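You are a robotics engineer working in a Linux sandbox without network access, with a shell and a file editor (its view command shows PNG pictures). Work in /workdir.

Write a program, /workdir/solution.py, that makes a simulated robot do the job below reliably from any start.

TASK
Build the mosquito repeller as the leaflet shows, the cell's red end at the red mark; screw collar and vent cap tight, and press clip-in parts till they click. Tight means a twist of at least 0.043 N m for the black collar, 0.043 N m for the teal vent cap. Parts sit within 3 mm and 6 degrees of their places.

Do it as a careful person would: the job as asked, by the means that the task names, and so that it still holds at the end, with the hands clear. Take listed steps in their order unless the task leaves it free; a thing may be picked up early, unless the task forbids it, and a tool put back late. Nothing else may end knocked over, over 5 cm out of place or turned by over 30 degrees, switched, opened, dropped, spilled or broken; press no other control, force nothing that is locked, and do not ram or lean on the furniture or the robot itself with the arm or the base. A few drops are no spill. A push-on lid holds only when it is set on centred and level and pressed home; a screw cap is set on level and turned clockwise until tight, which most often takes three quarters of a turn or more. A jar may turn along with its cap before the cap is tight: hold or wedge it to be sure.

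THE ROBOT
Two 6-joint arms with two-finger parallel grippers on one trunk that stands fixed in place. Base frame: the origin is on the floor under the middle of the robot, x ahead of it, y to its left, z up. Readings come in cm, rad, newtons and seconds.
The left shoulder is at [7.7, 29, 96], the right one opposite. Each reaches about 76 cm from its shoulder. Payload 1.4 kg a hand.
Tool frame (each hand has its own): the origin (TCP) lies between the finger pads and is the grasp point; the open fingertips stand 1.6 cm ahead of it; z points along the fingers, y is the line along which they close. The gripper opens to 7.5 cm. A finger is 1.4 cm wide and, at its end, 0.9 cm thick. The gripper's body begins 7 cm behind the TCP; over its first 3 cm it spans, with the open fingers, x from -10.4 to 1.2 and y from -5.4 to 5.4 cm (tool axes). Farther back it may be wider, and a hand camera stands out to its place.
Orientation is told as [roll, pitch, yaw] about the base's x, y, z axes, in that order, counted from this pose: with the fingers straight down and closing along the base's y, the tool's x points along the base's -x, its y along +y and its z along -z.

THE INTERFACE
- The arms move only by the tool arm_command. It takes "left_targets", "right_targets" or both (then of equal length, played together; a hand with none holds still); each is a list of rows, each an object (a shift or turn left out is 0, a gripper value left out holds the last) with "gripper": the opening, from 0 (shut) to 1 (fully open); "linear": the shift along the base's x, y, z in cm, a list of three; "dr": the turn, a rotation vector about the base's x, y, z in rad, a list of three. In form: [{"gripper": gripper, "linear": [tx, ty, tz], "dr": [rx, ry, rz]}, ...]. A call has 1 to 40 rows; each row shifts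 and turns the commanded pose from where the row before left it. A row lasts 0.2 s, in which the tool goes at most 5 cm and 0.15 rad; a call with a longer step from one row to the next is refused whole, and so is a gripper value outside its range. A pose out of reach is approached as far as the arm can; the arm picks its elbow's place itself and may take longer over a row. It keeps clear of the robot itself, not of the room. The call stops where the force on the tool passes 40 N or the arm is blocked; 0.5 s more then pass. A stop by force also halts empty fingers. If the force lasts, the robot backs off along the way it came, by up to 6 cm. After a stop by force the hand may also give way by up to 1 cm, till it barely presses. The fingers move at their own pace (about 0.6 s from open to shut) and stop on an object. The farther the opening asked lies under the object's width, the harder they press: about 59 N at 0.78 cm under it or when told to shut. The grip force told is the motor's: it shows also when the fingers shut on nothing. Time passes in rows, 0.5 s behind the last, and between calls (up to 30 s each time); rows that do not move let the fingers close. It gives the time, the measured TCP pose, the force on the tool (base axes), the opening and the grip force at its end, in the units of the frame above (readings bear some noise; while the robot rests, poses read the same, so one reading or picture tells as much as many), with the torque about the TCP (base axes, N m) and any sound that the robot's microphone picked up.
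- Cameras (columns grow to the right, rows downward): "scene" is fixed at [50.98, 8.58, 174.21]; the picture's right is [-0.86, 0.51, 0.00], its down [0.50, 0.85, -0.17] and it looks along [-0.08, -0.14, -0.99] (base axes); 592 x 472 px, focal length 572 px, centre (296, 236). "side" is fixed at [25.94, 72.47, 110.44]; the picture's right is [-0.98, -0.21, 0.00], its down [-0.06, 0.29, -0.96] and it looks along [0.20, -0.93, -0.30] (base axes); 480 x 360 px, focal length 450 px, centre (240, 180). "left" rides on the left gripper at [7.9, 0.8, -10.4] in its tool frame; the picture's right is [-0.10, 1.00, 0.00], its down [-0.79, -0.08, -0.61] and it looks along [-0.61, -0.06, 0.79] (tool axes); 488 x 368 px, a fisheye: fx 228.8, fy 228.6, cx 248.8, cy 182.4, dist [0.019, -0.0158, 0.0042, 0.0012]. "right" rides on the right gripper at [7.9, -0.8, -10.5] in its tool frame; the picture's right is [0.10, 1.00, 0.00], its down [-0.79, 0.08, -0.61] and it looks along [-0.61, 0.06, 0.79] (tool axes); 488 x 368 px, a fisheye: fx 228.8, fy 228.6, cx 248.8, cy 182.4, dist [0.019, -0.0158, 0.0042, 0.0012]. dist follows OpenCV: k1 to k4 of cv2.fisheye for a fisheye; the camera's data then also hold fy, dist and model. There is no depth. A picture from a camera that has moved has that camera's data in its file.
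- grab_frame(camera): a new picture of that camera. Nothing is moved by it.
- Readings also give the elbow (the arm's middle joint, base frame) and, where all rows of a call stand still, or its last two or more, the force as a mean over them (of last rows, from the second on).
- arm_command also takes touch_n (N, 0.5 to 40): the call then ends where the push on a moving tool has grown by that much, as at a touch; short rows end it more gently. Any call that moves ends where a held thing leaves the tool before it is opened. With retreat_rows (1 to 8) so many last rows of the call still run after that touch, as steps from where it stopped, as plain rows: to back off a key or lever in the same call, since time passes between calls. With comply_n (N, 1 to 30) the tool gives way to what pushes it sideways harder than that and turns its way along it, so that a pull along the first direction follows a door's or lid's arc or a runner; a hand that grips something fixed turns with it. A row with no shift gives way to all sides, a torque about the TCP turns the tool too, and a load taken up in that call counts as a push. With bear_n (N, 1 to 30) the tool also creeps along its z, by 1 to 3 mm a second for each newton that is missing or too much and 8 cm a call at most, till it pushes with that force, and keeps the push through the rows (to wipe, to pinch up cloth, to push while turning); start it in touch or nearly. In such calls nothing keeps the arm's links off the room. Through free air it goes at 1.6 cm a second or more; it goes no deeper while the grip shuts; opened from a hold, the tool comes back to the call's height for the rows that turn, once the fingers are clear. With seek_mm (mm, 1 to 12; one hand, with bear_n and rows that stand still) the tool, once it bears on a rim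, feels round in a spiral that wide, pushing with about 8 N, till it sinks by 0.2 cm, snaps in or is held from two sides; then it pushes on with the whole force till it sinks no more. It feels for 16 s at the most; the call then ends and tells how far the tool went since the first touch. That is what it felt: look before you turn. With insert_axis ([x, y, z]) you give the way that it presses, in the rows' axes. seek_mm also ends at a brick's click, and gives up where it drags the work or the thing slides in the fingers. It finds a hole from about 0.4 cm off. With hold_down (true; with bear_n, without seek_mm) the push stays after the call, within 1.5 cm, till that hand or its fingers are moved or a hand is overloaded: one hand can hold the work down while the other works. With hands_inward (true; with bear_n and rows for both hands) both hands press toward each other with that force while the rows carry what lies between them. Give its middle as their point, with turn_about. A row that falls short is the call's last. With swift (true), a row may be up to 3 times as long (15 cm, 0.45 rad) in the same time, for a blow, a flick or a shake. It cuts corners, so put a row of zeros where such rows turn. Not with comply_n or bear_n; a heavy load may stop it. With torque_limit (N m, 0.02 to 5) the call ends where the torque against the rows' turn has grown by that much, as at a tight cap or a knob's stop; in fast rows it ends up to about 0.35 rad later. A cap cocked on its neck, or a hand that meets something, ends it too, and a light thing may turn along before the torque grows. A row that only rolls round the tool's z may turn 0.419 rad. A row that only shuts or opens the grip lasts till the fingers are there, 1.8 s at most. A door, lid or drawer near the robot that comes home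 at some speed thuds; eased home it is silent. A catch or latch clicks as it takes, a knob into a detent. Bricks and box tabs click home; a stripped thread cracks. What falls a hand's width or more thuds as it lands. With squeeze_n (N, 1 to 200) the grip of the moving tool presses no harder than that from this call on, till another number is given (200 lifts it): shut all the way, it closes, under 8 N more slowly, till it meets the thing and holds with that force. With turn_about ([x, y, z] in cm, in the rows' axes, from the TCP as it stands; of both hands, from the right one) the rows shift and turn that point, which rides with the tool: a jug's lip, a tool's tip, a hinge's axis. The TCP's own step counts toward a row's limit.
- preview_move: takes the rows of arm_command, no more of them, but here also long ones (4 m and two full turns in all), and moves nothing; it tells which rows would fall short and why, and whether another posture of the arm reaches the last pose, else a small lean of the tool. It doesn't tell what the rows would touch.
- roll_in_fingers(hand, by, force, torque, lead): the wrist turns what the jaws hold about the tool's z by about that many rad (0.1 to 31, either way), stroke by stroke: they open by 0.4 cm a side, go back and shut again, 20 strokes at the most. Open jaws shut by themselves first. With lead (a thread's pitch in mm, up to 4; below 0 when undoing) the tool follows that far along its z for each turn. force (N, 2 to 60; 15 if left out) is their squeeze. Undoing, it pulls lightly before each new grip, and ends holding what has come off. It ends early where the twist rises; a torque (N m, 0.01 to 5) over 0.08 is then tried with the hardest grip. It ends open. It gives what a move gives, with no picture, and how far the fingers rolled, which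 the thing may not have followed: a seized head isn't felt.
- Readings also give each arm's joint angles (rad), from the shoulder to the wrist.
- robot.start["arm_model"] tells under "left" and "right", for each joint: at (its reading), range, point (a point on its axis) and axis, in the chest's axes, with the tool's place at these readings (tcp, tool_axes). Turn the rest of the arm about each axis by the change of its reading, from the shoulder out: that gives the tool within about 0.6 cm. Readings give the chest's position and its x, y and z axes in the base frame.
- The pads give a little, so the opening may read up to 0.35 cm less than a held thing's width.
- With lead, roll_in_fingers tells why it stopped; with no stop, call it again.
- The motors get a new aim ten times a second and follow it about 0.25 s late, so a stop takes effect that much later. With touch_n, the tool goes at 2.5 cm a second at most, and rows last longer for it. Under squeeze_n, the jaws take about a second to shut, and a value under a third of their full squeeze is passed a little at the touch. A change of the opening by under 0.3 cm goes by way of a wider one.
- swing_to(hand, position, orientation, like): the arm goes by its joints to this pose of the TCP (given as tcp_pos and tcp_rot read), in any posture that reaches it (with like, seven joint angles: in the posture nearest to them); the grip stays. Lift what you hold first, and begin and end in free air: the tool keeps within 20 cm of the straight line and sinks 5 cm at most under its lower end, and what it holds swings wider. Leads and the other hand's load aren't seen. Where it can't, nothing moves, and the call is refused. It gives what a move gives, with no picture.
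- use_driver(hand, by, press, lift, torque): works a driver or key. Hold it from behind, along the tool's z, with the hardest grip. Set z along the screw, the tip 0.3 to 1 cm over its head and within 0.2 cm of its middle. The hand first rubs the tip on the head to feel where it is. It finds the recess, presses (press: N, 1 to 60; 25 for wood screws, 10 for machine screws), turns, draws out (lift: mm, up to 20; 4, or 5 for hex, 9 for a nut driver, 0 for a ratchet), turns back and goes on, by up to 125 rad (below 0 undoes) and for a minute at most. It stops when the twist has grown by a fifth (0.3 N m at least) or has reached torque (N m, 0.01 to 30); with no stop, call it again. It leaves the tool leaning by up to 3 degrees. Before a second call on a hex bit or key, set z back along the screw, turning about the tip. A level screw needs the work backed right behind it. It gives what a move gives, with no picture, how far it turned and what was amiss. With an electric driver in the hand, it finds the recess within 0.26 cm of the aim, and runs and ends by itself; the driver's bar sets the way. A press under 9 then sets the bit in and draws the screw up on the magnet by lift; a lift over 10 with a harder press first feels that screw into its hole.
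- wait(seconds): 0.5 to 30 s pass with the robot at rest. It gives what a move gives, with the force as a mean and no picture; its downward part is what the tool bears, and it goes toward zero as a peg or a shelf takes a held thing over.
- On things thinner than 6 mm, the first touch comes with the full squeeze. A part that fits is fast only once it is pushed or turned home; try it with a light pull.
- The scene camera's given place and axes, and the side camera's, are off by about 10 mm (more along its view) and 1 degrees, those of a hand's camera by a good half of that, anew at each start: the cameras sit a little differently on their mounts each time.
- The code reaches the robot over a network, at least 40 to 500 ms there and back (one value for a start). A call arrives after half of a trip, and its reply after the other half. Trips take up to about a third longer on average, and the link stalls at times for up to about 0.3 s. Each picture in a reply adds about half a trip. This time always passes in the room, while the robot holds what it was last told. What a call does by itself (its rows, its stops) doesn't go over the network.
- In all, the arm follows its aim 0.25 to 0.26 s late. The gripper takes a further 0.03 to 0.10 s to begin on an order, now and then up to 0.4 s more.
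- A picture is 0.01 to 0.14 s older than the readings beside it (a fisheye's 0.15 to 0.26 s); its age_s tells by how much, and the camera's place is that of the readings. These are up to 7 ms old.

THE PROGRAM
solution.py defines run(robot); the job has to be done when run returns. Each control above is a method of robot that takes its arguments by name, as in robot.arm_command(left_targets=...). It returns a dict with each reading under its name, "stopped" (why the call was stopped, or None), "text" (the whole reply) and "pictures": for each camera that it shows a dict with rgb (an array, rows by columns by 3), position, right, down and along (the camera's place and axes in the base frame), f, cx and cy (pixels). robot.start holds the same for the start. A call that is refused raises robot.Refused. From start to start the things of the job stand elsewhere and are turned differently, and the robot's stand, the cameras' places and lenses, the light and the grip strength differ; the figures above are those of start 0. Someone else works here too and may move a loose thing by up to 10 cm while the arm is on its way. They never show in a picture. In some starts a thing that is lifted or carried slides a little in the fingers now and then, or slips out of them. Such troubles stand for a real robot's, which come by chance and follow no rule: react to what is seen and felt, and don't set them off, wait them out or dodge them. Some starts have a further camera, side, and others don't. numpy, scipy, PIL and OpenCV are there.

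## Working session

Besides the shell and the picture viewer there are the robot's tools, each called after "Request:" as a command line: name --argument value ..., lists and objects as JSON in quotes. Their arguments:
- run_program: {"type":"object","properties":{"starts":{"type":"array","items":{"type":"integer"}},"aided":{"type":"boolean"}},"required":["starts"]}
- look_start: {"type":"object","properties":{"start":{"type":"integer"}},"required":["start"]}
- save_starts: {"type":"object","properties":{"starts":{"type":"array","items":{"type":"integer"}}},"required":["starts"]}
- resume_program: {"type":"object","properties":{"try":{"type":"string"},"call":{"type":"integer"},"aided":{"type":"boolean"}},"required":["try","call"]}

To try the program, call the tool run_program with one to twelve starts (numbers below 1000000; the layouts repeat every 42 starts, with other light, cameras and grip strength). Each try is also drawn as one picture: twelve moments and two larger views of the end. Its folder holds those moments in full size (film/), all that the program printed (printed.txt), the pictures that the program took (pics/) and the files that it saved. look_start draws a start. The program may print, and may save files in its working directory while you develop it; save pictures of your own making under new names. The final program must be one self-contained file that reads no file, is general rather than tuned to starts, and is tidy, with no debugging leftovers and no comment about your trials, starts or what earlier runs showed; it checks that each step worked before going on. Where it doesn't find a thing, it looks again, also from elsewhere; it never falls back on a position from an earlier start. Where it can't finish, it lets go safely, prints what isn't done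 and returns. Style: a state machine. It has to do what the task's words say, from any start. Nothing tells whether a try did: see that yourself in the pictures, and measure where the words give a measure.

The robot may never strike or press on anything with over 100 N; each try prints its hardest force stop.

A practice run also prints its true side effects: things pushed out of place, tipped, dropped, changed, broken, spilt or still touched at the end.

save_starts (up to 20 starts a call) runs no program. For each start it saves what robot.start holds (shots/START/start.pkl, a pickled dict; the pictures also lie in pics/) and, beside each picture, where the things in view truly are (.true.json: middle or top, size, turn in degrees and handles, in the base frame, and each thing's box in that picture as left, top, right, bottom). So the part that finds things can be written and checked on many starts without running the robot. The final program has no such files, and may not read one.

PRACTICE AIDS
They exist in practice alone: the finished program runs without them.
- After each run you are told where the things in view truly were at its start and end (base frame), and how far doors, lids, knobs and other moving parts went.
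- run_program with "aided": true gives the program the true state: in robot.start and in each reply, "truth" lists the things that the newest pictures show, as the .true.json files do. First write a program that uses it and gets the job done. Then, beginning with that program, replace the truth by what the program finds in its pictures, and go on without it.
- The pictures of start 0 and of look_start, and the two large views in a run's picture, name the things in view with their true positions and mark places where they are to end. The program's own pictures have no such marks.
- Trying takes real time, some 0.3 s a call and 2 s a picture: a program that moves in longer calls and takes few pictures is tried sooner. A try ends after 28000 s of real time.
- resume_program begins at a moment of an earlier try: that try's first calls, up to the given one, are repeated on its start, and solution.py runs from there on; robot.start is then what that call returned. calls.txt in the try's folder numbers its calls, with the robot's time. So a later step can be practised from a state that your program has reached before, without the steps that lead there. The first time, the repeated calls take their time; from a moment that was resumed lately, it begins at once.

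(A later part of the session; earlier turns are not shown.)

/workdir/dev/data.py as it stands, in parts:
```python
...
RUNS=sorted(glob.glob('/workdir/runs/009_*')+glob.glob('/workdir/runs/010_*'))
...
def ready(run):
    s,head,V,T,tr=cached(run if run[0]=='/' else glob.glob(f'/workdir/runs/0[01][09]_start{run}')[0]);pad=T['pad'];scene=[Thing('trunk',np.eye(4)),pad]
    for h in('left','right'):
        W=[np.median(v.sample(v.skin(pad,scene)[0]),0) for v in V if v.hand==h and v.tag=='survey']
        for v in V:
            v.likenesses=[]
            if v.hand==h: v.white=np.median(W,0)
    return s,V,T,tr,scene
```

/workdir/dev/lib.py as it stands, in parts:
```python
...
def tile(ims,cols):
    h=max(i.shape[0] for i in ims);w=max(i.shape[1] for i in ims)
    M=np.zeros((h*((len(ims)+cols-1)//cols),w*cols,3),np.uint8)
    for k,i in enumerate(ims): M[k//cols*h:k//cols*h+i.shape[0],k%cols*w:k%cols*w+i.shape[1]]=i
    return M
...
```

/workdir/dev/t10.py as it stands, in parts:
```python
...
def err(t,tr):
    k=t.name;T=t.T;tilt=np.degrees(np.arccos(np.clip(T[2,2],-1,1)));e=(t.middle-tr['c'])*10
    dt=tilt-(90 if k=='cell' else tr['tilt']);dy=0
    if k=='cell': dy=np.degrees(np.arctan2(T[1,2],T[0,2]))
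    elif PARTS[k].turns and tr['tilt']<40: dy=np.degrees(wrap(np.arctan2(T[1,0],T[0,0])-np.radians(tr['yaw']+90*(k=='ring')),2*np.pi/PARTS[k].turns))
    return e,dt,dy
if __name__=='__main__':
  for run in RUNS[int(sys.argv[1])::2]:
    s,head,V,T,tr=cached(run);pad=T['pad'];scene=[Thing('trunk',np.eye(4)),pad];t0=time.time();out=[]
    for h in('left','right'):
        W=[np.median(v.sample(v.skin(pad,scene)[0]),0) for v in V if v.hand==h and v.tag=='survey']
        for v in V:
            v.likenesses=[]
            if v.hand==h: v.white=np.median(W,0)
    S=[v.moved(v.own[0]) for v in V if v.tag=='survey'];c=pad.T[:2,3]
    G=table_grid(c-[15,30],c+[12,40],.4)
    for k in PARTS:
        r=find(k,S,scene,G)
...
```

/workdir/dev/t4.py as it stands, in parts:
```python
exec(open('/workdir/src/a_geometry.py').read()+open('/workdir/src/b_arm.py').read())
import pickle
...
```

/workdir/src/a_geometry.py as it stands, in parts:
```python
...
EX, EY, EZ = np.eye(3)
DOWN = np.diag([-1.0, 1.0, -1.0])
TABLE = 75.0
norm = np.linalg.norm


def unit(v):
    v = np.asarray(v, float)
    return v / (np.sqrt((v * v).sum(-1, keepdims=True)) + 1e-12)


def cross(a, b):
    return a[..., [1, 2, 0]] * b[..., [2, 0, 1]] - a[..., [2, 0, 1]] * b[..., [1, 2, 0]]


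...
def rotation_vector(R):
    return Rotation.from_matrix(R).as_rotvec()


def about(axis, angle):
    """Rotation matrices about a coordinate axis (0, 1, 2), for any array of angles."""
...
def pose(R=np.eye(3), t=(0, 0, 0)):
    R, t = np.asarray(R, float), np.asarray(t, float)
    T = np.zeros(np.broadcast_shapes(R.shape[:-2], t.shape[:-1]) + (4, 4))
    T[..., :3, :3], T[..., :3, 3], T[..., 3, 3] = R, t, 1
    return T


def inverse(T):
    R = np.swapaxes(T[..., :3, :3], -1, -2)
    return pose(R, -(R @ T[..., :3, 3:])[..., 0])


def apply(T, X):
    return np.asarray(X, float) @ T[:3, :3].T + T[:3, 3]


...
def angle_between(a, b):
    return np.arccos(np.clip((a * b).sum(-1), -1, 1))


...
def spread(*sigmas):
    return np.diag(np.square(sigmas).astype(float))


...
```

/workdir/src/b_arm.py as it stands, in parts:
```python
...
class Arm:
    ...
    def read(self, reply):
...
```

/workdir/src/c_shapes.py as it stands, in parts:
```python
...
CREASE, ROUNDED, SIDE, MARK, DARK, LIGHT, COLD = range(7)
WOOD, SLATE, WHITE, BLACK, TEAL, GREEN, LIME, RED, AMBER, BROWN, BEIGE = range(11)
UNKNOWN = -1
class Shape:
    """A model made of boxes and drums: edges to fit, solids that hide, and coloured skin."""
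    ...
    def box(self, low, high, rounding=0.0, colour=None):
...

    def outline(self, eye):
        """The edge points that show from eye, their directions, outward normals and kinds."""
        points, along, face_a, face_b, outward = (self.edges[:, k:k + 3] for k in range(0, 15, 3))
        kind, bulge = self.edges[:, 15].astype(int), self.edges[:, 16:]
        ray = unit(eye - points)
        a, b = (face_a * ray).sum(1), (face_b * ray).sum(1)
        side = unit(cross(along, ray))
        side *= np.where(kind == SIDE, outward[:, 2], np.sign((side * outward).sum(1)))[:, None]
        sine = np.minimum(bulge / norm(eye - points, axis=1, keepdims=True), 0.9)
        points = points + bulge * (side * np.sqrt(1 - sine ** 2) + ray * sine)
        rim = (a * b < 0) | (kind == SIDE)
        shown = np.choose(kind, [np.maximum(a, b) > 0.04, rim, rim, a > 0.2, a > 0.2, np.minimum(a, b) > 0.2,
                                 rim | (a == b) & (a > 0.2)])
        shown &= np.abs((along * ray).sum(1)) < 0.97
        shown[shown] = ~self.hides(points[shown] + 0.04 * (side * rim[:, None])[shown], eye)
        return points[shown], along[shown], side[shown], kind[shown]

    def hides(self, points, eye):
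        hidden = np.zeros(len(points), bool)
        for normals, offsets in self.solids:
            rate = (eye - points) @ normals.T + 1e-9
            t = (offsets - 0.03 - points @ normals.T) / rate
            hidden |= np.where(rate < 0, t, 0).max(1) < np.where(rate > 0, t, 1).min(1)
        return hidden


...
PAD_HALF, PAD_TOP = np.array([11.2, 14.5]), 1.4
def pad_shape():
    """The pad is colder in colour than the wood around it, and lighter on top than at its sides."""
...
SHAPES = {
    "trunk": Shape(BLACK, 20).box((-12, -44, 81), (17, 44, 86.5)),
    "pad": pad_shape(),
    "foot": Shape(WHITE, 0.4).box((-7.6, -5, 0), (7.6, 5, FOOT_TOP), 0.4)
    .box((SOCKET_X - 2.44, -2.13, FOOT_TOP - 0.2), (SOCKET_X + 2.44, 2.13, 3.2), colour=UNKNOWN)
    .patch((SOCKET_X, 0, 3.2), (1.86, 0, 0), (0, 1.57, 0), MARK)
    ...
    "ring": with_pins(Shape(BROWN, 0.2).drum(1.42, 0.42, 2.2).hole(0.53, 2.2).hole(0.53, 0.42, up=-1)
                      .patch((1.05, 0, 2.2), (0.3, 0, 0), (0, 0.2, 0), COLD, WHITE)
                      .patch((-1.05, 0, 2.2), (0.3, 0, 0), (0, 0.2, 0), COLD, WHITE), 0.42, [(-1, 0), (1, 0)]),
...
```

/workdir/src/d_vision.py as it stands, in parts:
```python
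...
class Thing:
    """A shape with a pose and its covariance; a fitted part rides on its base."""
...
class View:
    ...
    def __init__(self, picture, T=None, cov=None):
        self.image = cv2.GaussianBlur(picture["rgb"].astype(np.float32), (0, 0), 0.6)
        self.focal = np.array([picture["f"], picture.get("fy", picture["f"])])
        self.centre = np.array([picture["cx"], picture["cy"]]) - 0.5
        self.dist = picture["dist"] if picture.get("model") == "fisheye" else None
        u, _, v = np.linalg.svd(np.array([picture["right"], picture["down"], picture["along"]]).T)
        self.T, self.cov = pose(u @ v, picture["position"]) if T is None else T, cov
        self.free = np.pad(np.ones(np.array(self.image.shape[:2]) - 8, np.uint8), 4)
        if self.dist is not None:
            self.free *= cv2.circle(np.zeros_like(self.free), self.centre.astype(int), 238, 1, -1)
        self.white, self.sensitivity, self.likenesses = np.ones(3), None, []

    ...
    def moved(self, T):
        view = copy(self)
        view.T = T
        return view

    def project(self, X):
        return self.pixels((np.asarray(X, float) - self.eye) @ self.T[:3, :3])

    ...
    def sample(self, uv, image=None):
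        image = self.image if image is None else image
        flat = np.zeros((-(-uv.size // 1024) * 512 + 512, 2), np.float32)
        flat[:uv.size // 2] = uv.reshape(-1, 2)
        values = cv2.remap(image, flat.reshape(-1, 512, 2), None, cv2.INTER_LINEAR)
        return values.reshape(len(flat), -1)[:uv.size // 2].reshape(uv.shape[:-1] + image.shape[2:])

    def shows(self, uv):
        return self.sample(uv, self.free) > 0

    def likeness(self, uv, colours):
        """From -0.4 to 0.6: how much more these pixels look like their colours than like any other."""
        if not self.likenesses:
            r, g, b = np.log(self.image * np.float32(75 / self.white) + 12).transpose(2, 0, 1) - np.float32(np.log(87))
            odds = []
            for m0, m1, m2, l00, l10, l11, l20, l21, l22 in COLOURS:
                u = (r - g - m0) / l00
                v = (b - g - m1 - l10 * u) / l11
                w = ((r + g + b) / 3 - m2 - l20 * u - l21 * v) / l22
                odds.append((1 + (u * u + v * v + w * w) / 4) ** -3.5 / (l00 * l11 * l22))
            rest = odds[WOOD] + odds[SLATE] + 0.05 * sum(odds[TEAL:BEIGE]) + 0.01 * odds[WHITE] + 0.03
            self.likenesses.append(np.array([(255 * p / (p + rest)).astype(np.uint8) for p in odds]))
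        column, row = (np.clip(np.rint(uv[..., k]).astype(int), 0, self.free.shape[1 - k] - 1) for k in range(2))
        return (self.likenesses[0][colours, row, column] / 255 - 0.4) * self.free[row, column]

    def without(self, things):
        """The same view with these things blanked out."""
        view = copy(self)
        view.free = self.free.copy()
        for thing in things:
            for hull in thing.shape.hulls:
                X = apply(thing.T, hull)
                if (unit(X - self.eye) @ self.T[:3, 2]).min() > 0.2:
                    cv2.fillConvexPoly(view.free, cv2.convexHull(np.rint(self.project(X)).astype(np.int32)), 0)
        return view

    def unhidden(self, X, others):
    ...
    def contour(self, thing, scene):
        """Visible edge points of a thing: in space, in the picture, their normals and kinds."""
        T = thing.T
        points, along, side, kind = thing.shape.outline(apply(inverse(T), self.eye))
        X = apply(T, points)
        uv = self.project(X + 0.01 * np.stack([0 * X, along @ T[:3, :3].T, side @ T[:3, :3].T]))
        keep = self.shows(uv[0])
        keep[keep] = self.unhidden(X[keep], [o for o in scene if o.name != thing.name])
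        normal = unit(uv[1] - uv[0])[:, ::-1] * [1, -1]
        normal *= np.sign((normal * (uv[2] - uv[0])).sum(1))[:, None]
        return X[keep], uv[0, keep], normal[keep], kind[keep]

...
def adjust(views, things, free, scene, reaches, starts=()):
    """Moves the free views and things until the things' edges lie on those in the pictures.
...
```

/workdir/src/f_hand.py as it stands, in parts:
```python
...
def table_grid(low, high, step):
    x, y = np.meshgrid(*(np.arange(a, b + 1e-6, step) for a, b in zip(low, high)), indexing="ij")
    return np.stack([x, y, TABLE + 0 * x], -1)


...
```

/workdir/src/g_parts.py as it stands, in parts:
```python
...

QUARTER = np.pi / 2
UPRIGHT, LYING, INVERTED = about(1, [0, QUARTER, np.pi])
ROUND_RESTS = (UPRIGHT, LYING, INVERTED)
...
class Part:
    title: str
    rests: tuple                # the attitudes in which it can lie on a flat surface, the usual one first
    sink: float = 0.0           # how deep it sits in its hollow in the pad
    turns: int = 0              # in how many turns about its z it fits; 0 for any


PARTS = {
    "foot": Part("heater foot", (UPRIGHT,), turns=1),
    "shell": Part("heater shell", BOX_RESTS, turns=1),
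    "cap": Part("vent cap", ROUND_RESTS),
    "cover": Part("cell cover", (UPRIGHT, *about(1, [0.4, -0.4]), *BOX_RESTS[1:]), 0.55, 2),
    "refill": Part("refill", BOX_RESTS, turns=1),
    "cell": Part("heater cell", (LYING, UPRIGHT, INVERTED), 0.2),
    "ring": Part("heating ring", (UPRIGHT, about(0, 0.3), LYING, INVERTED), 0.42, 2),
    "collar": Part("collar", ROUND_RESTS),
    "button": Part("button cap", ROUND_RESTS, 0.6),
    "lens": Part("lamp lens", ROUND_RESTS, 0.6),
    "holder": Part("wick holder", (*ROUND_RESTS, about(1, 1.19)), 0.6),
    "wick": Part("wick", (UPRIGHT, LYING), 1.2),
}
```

View /workdir/v/c.png

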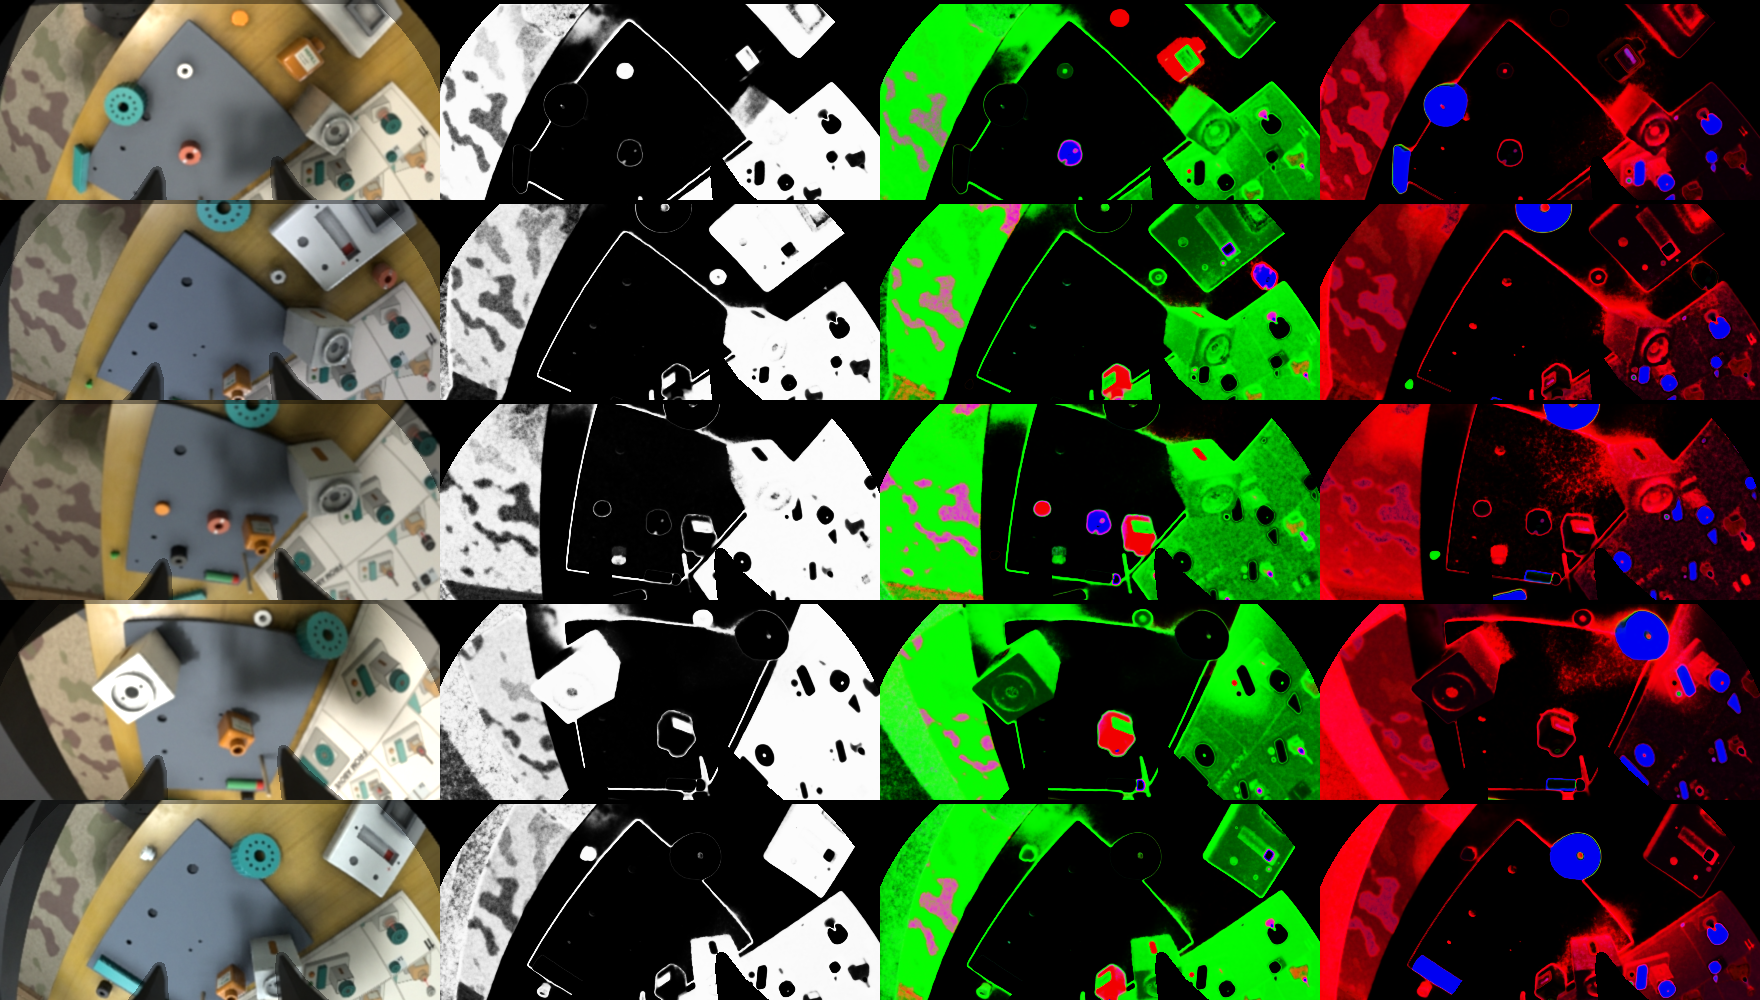

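```bash
cd /workdir; python3 - <<'E'
s=open('src/c_shapes.py').read()
a=s.index("    def outline(self");b=s.index("    def hides(")
s=s[:a]+'''    def outline(self, eye, stride=1):
        """Edge points as seen from one or many eyes: place, direction, outward side, kind, rim, shown."""
        edges, eye = self.edges[::stride], eye[..., None, :]
        points, along, face_a, face_b, outward = (edges[:, k:k + 3] for k in range(0, 15, 3))
        kind, bulge = edges[:, 15].astype(int), edges[:, 16:]
        distance = np.sqrt(dot(eye - points, eye - points))[..., None]
        ray = (eye - points) / distance
        a, b = dot(face_a, ray), dot(face_b, ray)
        side = unit(cross(along, ray))
        side *= np.where(kind == SIDE, outward[:, 2], np.sign(dot(side, outward)))[..., None]
        sine = np.minimum(bulge / distance, 0.9)
        rim = (a * b < 0) | (kind == SIDE)
        shown = np.choose(kind, [np.maximum(a, b) > 0.04, rim, rim, a > 0.2, a > 0.2, np.minimum(a, b) > 0.2,
                                 rim | (a == b) & (a > 0.2)])
        points = points + bulge * (side * np.sqrt(1 - sine ** 2) + ray * sine)
        return points, along, side, kind, rim, shown & (np.abs(dot(along, ray)) < 0.97)

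'''+s[b:]
s=s.replace('''    "pad": pad_shape(),''','''    "leaflet": Shape(WHITE, 1.5).box((0, -21.5, -0.1), (33, 21.5, 0)),
    "pad": pad_shape(),''')
s=s.replace("COLD, WHITE)","COLD)")
open('src/c_shapes.py','w').write(s)
s=open('src/a_geometry.py').read()
s=s.replace('''def unit(v):
    v = np.asarray(v, float)
    return v / (np.sqrt((v * v).sum(-1, keepdims=True)) + 1e-12)
''','''def dot(a, b):
    return a[..., 0] * b[..., 0] + a[..., 1] * b[..., 1] + a[..., 2] * b[..., 2]


def unit(v):
    v = np.asarray(v, float)
    return v / (np.sqrt(np.einsum("...i,...i", v, v))[..., None] + 1e-12)
''')
s=s.replace("    return a[..., [1, 2, 0]] * b[..., [2, 0, 1]] - a[..., [2, 0, 1]] * b[..., [1, 2, 0]]","    return np.stack([a[..., i] * b[..., j] - a[..., j] * b[..., i] for i, j in ((1, 2), (2, 0), (0, 1))], -1)")
s=s.replace("np.clip((a * b).sum(-1), -1, 1)","np.clip(dot(a, b), -1, 1)")
open('src/a_geometry.py','w').write(s)
s=open('src/d_vision.py').read()
a=s.index("        T = thing.T\n        points, along");b=s.index("        normal = unit(uv[1]")
s=s[:a]+'''        T = thing.T
        eye = apply(inverse(T), self.eye)
        points, along, side, kind, rim, keep = thing.shape.outline(eye)
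        X = apply(T, points)
        uv = self.project(X + 0.01 * np.stack([0 * X, along @ T[:3, :3].T, side @ T[:3, :3].T]))
        keep &= self.shows(uv[0])
        keep[keep] = ~thing.shape.hides((points + 0.04 * side * rim[:, None])[keep], eye)
        keep[keep] = self.unhidden(X[keep], [o for o in scene if o.name != thing.name])
'''+s[b:]
s=s.replace('''        return self.sample(uv, self.free) > 0
''','''        return self.free[self.cells(uv)] > 0

    def cells(self, uv):
        return tuple(np.clip(uv[..., k] + 0.5, 0, self.free.shape[1 - k] - 1).astype(np.intp) for k in (1, 0))

    def edginess(self, uv, tangent):
        """From -0.3 to 0.7: how clearly an edge runs through these pixels in these directions."""
        if "edges" not in self.maps:
            dx, dy = (cv2.Sobel(self.image, -1, k, 1 - k) / 8 for k in (1, 0))
            channels = []
            for angle in np.arange(6) * np.pi / 6:
                across, along = (((dy * np.cos(a) - dx * np.sin(a)) ** 2).mean(2) for a in np.float32([angle, angle + QUARTER]))
                strength = cv2.dilate(across / (across + 3 * along + 9), np.ones((2, 2)), anchor=(0, 0))
                channels.append((255 * cv2.GaussianBlur(strength, (0, 0), 1.0)).astype(np.uint8))
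            self.maps["edges"] = np.array(channels)
        channel = np.rint(np.arctan2(tangent[..., 1], tangent[..., 0]) * 6 / np.pi).astype(int) % 6
        at = self.cells(uv - 0.5)
        return (self.maps["edges"][(channel, *at)] / 255 - 0.3) * self.free[at]
''')
s=s.replace("if not self.likenesses:",'if "colours" not in self.maps:')
s=s.replace('''            self.likenesses.append(np.array([(255 * p / (p + rest)).astype(np.uint8) for p in odds]))
        column, row = (np.clip(np.rint(uv[..., k]).astype(int), 0, self.free.shape[1 - k] - 1) for k in range(2))
        return (self.likenesses[0][colours, row, column] / 255 - 0.4) * self.free[row, column]''','''            self.maps["colours"] = np.array([(255 * p / (p + rest)).astype(np.uint8) for p in odds])
        at = self.cells(uv)
        return (self.maps["colours"][(colours, *at)] / 255 - 0.4) * self.free[at]''')
s=s.replace("self.white, self.sensitivity, self.likenesses = np.ones(3), None, []","self.white, self.sensitivity, self.maps = np.ones(3), None, {}")
a=s.index("            for hull in thing.shape.hulls:");b=s.index("        return view\n\n    def unhidden")
s=s[:a]+'''            X = apply(thing.T, np.vstack([thing.shape.edges[:, :3], thing.shape.corners]))
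            X = X[unit(X - self.eye) @ self.T[:3, 2] > 0.2]
            if len(X) > 2:
                cv2.fillConvexPoly(view.free, cv2.convexHull(np.rint(self.project(X)).astype(np.int32)), 0)
'''+s[b:]
open('src/d_vision.py','w').write(s)
s=open('src/a_geometry.py').read()
s=s.replace("TABLE = 75.0\n","TABLE = 75.0\nQUARTER = np.pi / 2\n")
open('src/a_geometry.py','w').write(s)
s=open('src/g_parts.py').read()
s=s.replace("QUARTER = np.pi / 2\n","")
s=s.replace("    sink: float = 0.0           # how deep it sits in its hollow in the pad\n    turns: int = 0              # in how many turns about its z it fits; 0 for any\n","    turns: int = 0              # in how many turns about its z it fits; 0 for any\n    hollow: tuple = None        # the middle of its hollow in the pad, and how deep it sits there\n")
s=s.replace("0.55, 2)","2, (-5.5, -11, 0.55))").replace("INVERTED), 0.2)","INVERTED), 0, (6, -11, 0.2))").replace("0.42, 2)","2, (0, 1.8, 0.42))")
s=s.replace('"button cap", ROUND_RESTS, 0.6','"button cap", ROUND_RESTS, 0, (-7.5, 1.8, 0.6)').replace('"lamp lens", ROUND_RESTS, 0.6','"lamp lens", ROUND_RESTS, 0, (-7.5, -4.5, 0.6)').replace("about(1, 1.19)), 0.6","about(1, 1.19)), 0, (-7.5, 9.8, 0.6)").replace("LYING), 1.2)","LYING), 0, (7.2, -4.5, 1.2))")
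open('src/g_parts.py','w').write(s)
E
cat > src/h_find.py <<'E'


# ---------------------------------------------------------------- finding parts

RESTING = spread(0.3, 0.3, 0.04, 0.008, 0.008, 0.2)
LEANING = spread(0.3, 0.3, 0.3, 0.2, 0.2, 0.2)


def on_pad(pad, X, inset=0.0):
    return (np.abs(X[..., :2] - pad.T[:2, 3]) < PAD_HALF - inset).all(-1)


def laid(shape, R, middle, level):
    """Poses with attitudes R, the shape's middle over given points and its lowest point at a level."""
    T = pose(R, middle - R @ shape.middle)
    T[..., 2, 3] = level - (R[..., 2, :] @ shape.corners.T).min(-1)
    return T


def trust(view, X):
    return np.minimum(1.0, (22 / norm(X - view.eye, axis=-1)) ** 2)


class Search:
    """Looks for one part in some views: colour tells where, and edges tell exactly how it lies."""

    def __init__(self, name, views, scene):
        self.name, self.shape, self.part = name, SHAPES[name], PARTS[name]
        self.scene = [thing for thing in scene if thing.name != name]
        self.pad = next(thing for thing in scene if thing.name == "pad")
        parts = [thing for thing in self.scene if thing.name in PARTS]
        leaflet = [thing for thing in scene if thing.name == "leaflet"]
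        self.all = [(view, blanked, blanked.without(leaflet)) for view in views for blanked in [view.without(parts)]]
        self.near = self.all
        skin = self.shape.skin[self.shape.skin[:, 7] != UNKNOWN]
        self.skin = skin[np.random.default_rng(0).permutation(len(skin))[:100]]

    def peaks(self, grid, count):
        """Where on the table the views agree that there is something of the part's colour."""
        level = np.where(on_pad(self.pad, grid), PAD_TOP, 0)
        size = np.sort(np.ptp(self.shape.corners, axis=0))
        score = -1
        for height in (0.5 * size[0], min(2, 0.7 * np.ptp(self.shape.corners[:, 2]))):
            X = grid + (level + height)[..., None] * EZ
            votes, voters = 0, 0.2
            for _, _, view in self.all:
                uv, weight = view.project(X), trust(view, X)
                votes, voters = votes + weight * view.likeness(uv, self.shape.colour), voters + weight * view.shows(uv)
            score = np.maximum(score, votes / voters)
        score, peaks = cv2.GaussianBlur(score, (0, 0), 0.25 * size[1] / (grid[1, 0, 0] - grid[0, 0, 0])), []
        while len(peaks) < count and score.max() > (0 if peaks else -0.2):
            peaks.append(grid.reshape(-1, 3)[score.argmax()])
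            score[norm(grid - peaks[-1], axis=-1) < self.shape.radius + 0.5] = -1
        return peaks

    def focus(self, point):
        order = np.argsort([norm(view.eye - point) + 99 * ~view.shows(view.project(point + 2 * EZ)) for _, view, _ in self.all])
        self.near = [self.all[k] for k in order[:4]]

    def scores(self, poses, edges=1.0):
        """For many poses: how well skin colours and edges fit, on average over the views."""
        turn, shift = np.swapaxes(poses[:, :3, :3], 1, 2), poses[:, None, :3, 3]
        X, normals = self.skin[:, :3] @ turn + shift, self.skin[:, 3:6] @ turn
        total = weights = 0
        for _, view, coloured in self.near:
            facing = np.maximum(normals @ unit(view.eye - X[0].mean(0)), 0)
            score = 4 * (coloured.likeness(view.project(X), self.skin[:, 7].astype(int)) * facing) @ self.skin[:, 6] / self.skin[:, 6].sum()
            if edges:
                eyes = ((view.eye - shift) @ poses[:, :3, :3])[:, 0]
                points, along, _, _, _, shown = self.shape.outline(eyes, 1 + len(self.shape.edges) // 110)
                uv = view.project(points @ turn + shift)
                tangent = view.project((points + 0.05 * along) @ turn + shift) - uv
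                score += 2 * edges * (view.edginess(uv, tangent) * shown).mean(1)
            total, weights = total + trust(view, X[0, 0]) * score, weights + trust(view, X[0, 0])
        return total / weights

    def climb(self, poses, starts, sigma, plan):
        """A random search that narrows down; plan gives, for each round, tries and the weight of edges."""
        rng, best = np.random.default_rng(0), np.atleast_2d(starts)
        for k, (count, edges) in enumerate(plan):
            tries = np.vstack([best, best[rng.integers(len(best), size=count)] + rng.normal(size=(count, len(sigma))) * sigma * 0.6 ** k])
            scores = self.scores(poses(tries), edges)
            best = tries[np.argsort(-scores)[:max(3, count // 12)]]
        return scores.max(), poses(best)[0]

    def resting(self, rest, point, level, near):
        def poses(p):
            return laid(self.shape, about(2, p[:, 2]) @ rest, np.c_[p[:, :2], 0 * p[:, 0]], level)
        plain = self.part.turns == 0 and abs(rest[2, 2]) > 0.99
        starts = np.c_[np.tile(point[:2], (24, 1)), np.arange(24) * np.pi / 12]
        plan = [(40, 0), (30, 0), (20, 1)] if plain else [(240, 0), (120, 0), (80, 1), (50, 1), (40, 1)]
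        return self.climb(poses, starts, np.array([near, near, 0.3]), plan)

    def guesses(self, peak):
        """Poses around a peak that fit: (score, pose, covariance, how odd it would be)."""
        near = 0.3 + 0.15 * self.shape.radius
        levels = [TABLE] * int(~on_pad(self.pad, peak, 2 * near)) + [TABLE + PAD_TOP] * int(on_pad(self.pad, peak, -2 * near))
        found = [(*self.resting(rest, peak, level, near), RESTING, 0.06 * (k > 0) + 0.06 * (rest[2, 2] < -0.9))
                 for (k, rest), level in product(enumerate(self.part.rests), levels)]
        found.sort(key=lambda guess: guess[3] - guess[0])
        found = found[:3]
        if self.name != "foot" and on_pad(self.pad, peak, -self.shape.radius - 1) and not on_pad(self.pad, peak, self.shape.radius):
            def poses(p):
                R = Rotation.from_rotvec(p[:, 3:]).as_matrix()
                return pose(R, p[:, :3] - R @ self.shape.middle)
            for T in (found[0][1], laid(self.shape, self.part.rests[0], peak, TABLE + 0.6)):
                start = np.r_[apply(T, self.shape.middle), rotation_vector(T[:3, :3])]
                plan = [(300, 0), (200, 0), (120, 1), (80, 1), (60, 1)]
                found.append((*self.climb(poses, start, np.array([0.4] * 3 + [0.4, 0.4, 0.6]), plan), LEANING, 0.12))
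        best = max(guess[0] for guess in found)
        return [(like, cov, odd + 0.06 * (cov is LEANING and like[2, 2] < -0.3))
                for score, T, cov, odd in found if score > best - 0.2 for like in self.lookalikes(T, cov is LEANING)]

    def lookalikes(self, T, leaning):
        """Poses that fill nearly the same space."""
        turns = about(2, np.arange(4) * QUARTER if self.name in ("shell", "refill") else [0, np.pi][:1 + (self.name == "foot")])
        if self.name != "cover" and (leaning or abs(T[2, 2]) < 0.2):
            turns = [*turns, *(INVERTED @ turns)]
        return [T @ pose(turn, self.shape.middle - turn @ self.shape.middle) for turn in turns]

    def trial(self, T, cov, odd):
        thing, views = Thing(self.name, T, cov), [view for view, _, _ in self.near]
        edges = refine(thing, views, self.scene)
        return thing, edges, colour_match(thing, [view for _, _, view in self.near], self.scene), odd

    def rated(self, trials):
        """The trials' things with their ratings, best first."""
        most_edges, most_area = (max(1, *(trial[k][1] for trial in trials)) for k in (1, 2))
        for thing, edges, colour, odd in trials:
            thing.rating = 1.3 * (edges[0] - 0.35 * edges[1]) / most_edges + colour[0] / most_area - odd
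        return sorted((trial[0] for trial in trials), key=lambda thing: -thing.rating)

    def run(self, grid):
        """Candidates over a grid of table points, best first."""
        found = []
        if self.part.hollow:
            hollow = self.pad.T[:3, 3] + [*self.part.hollow[:2], 0]
            if norm(grid - hollow, axis=-1).min() < 1:
                self.focus(hollow)
                T = self.resting(self.part.rests[0], hollow, TABLE + PAD_TOP - self.part.hollow[2], 0.03)[1]
                found = self.rated([self.trial(T, spread(0.1, 0.1, 0.04, 0.03, 0.03, 0.2), -0.15)])
        for peak in self.peaks(grid, 3):
            if max((thing.rating for thing in found), default=0) > 0.7:
                break
            self.focus(peak)
            found += self.rated([self.trial(*guess) for guess in self.guesses(peak)])
        return sorted(found, key=lambda thing: -thing.rating)


def colour_match(thing, views, scene):
    """The summed likeness of a thing's visible skin, and that skin's area (px)."""
    skins = [(view, *view.skin(thing, scene)) for view in views]
    return np.sum([(view.likeness(uv, colours) @ area, area.sum()) for view, uv, colours, area in skins], 0)


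def turned_to_tabs(ring, views):
    """The ring's pose with its x through the two silver tabs, which are bluer than the rest."""
    turns = about(2, np.arange(72) * np.pi / 72)
    X = apply(ring.T, np.array([(r, y, 2.2) for r in (-1.15, -0.9, 0.9, 1.15) for y in (-0.08, 0.08)]) @ turns.transpose(0, 2, 1))
    score = np.zeros(len(turns))
    for view in views:
        if unit(view.eye - ring.middle) @ ring.T[:3, 2] > 0.3:
            uv = view.project(X)
            blue = view.sample(uv) @ [-1, 0, 1] / (view.sample(uv).sum(-1) + 10)
            shown = view.shows(uv)
            score += trust(view, ring.middle) ** 2 * ((blue - np.median(blue[shown]) if shown.any() else 0 * blue) * shown).sum(1)
    return ring.T @ pose(turns[score.argmax()])


def refine(thing, views, scene, reaches=(4, 3, 2, 2)):
    """Fits one thing to views that stay as they are."""
    if thing.name == "ring":
        prior = thing.cov
        adjust(views, [thing], [thing], scene, reaches[:2])
        thing.T, thing.cov = turned_to_tabs(thing, views), prior
    return adjust(views, [thing], [thing], scene, reaches)[thing.name]
E
cd dev; export OMP_NUM_THREADS=1 OPENBLAS_NUM_THREADS=1; sed -i "s/v.likenesses=\[\]/v.maps={}/; s/scene=\[Thing('trunk',np.eye(4)),pad\]/scene=[Thing('trunk',np.eye(4)),Thing('leaflet',pose(about(1,-.94),(12.8,9.5,0)),base=pad),pad]/" data.py; python3 - <<'E'
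s=open('t10.py').read()
s=s[:s.index("if __name__")]+'''if __name__=='__main__':
  for run in RUNS[int(sys.argv[1])::2]:
    s,V,T,tr,scene=ready(run);t0=time.time();out=[];c=T['pad'].T[:2,3];G=table_grid(c-[15,30],c+[12,40],.4)
    for k in PARTS:
        S=[v for v in V if v.tag in('survey',k)];close='*'*any(v.tag==k for v in V)
        r=Search(k,S,scene).run(G)
        if not r: out.append(f'{k}:NONE');continue
        t=r[0];scene.append(t);e,dt,dy=err(t,tr[k]);bad=norm(e)>3.5 or abs(dt)>7 or abs(dy)>8
        out.append(f"{k[:3]}{close}{t.rating:.2f}"+(f"!!{e.round()} {dt:.0f}/{tr[k]['tilt']} {dy:.0f}" if bad else ''))
    print(s,f'{time.time()-t0:.0f}s',' '.join(out),flush=True)
'''
open('t10.py','w').write(s)
E
python3 t10.py 0 > /tmp/o0 2>&1 & python3 t10.py 1; wait; cat /tmp/o0
```

```text
5 17s foo1.03 she0.89 cap1.02 cov*0.85 ref*0.66 cel*1.20 rin1.27!![0. 0. 0.] 1/0 90 col*0.70 but0.92 len0.92 hol1.41 wic*1.18
19 12s foo1.06 she0.94 cap1.16 cov1.02 ref0.84!![ 0. -0.  1.] 0/0 178 cel*1.24 rin*0.61!![-4.  0. -0.] 0/90 0 col*0.93 but1.12 len0.98 hol1.22 wic*1.11
23 13s foo1.17 she*0.85 cap1.19 cov0.80 ref0.98 cel*1.31 rin0.71!![ 1.  1. -0.] 1/0 89 col*0.98 but0.90 len0.85 hol0.86 wic*1.22
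25 20s foo1.13 she*0.36!![ 6.  2. -2.] -0/90 0 cap1.18 cov1.02 ref0.87 cel*1.26 rin0.72!![ 0.  0. -0.] 0/0 -89 col*0.84 but0.82 len*0.76 hol0.84 wic*1.15
35 10s foo1.01!![ 1.  4. -1.] 0/0 1 she0.79 cap1.09 cov1.31 ref1.07 cel*1.20 rin1.30!![0. 1. 0.] 1/0 -89 col*0.87 but1.38 len0.89 hol1.06 wic*1.09
9 15s foo0.99 she0.94 cap*0.82 cov1.34 ref0.59 cel*1.10 rin*0.32!![ 1. -2. -1.] 31/33 73 col*0.88 but*0.80 len0.92 hol0.84 wic*1.02
3 11s foo1.10 she0.89 cap0.89 cov1.11 ref0.83 cel*1.20 rin1.28!![0. 0. 0.] 1/0 90 col*0.86 but1.17 len*0.69!![ 0. -0.  1.] 21/68 0 hol0.87 wic*1.06
15 10s foo1.16 she0.98!![0. 0. 0.] 0/0 180 cap1.02 cov1.42 ref*0.71 cel*1.24 rin1.30!![0. 0. 0.] 2/0 -90 col*0.93 but*0.53!![-1.  1. -3.] -90/90 0 len*0.70 hol1.27 wic*1.16
2 15s foo*1.22 she*1.11 cap*0.86 cov*1.28 ref*0.87 cel1.26 rin*0.75!![-0.  1.  1.] 0/0 90 col0.90 but*0.82 len*0.92 hol*0.82 wic1.11
24 13s foo*1.19 she*1.00 cap*0.84 cov*0.70!![ 0. -0. -2.] -179/180 0 ref*0.65 cel1.22 rin*1.26!![0. 0. 1.] 1/0 -89 col0.91 but*1.28 len*0.98 hol*0.86 wic1.07
32 16s foo*1.19 she*1.06!![0. 0. 0.] 0/0 180 cap*0.82 cov*1.05 ref*0.68 cel1.23 rin*1.27!![ 0. -0.  1.] 1/0 -90 col*0.87 but*0.73 len*0.88 hol*1.14 wic1.05
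6 12s foo*1.15 she*1.01!![-0.  0.  1.] 0/0 180 cap*0.73 cov*0.88 ref*0.79 cel1.17 rin*0.75!![-0.  1.  1.] 1/0 -89 col0.91 but*0.84 len*0.89 hol*0.78 wic0.97
```

```bash
cd /workdir; ls; wc -l src/*.py dev/*.py
```

```text
dev
mont.py
pics
runs
shots
solution.py
src
start0
tru.py
v
  121 src/a_geometry.py
  250 src/b_arm.py
  180 src/c_shapes.py
  223 src/d_vision.py
   59 src/e_room.py
  170 src/f_hand.py
   31 src/g_parts.py
  176 src/h_find.py
   56 dev/ba.py
   25 dev/cam.py
   22 dev/col.py
   12 dev/col2.py
   43 dev/data.py
   73 dev/fing.py
   34 dev/kin.py
   32 dev/lib.py
   24 dev/loc.py
   37 dev/models.py
   34 dev/rig.py
   19 dev/t1.py
   17 dev/t10.py
   33 dev/t2.py
   33 dev/t3.py
   15 dev/t4.py
   21 dev/t5.py
   12 dev/t6.py
    6 dev/t7.py
   11 dev/t8.py
    2 dev/t9.py
  130 dev/vis.py
 1901 total
```

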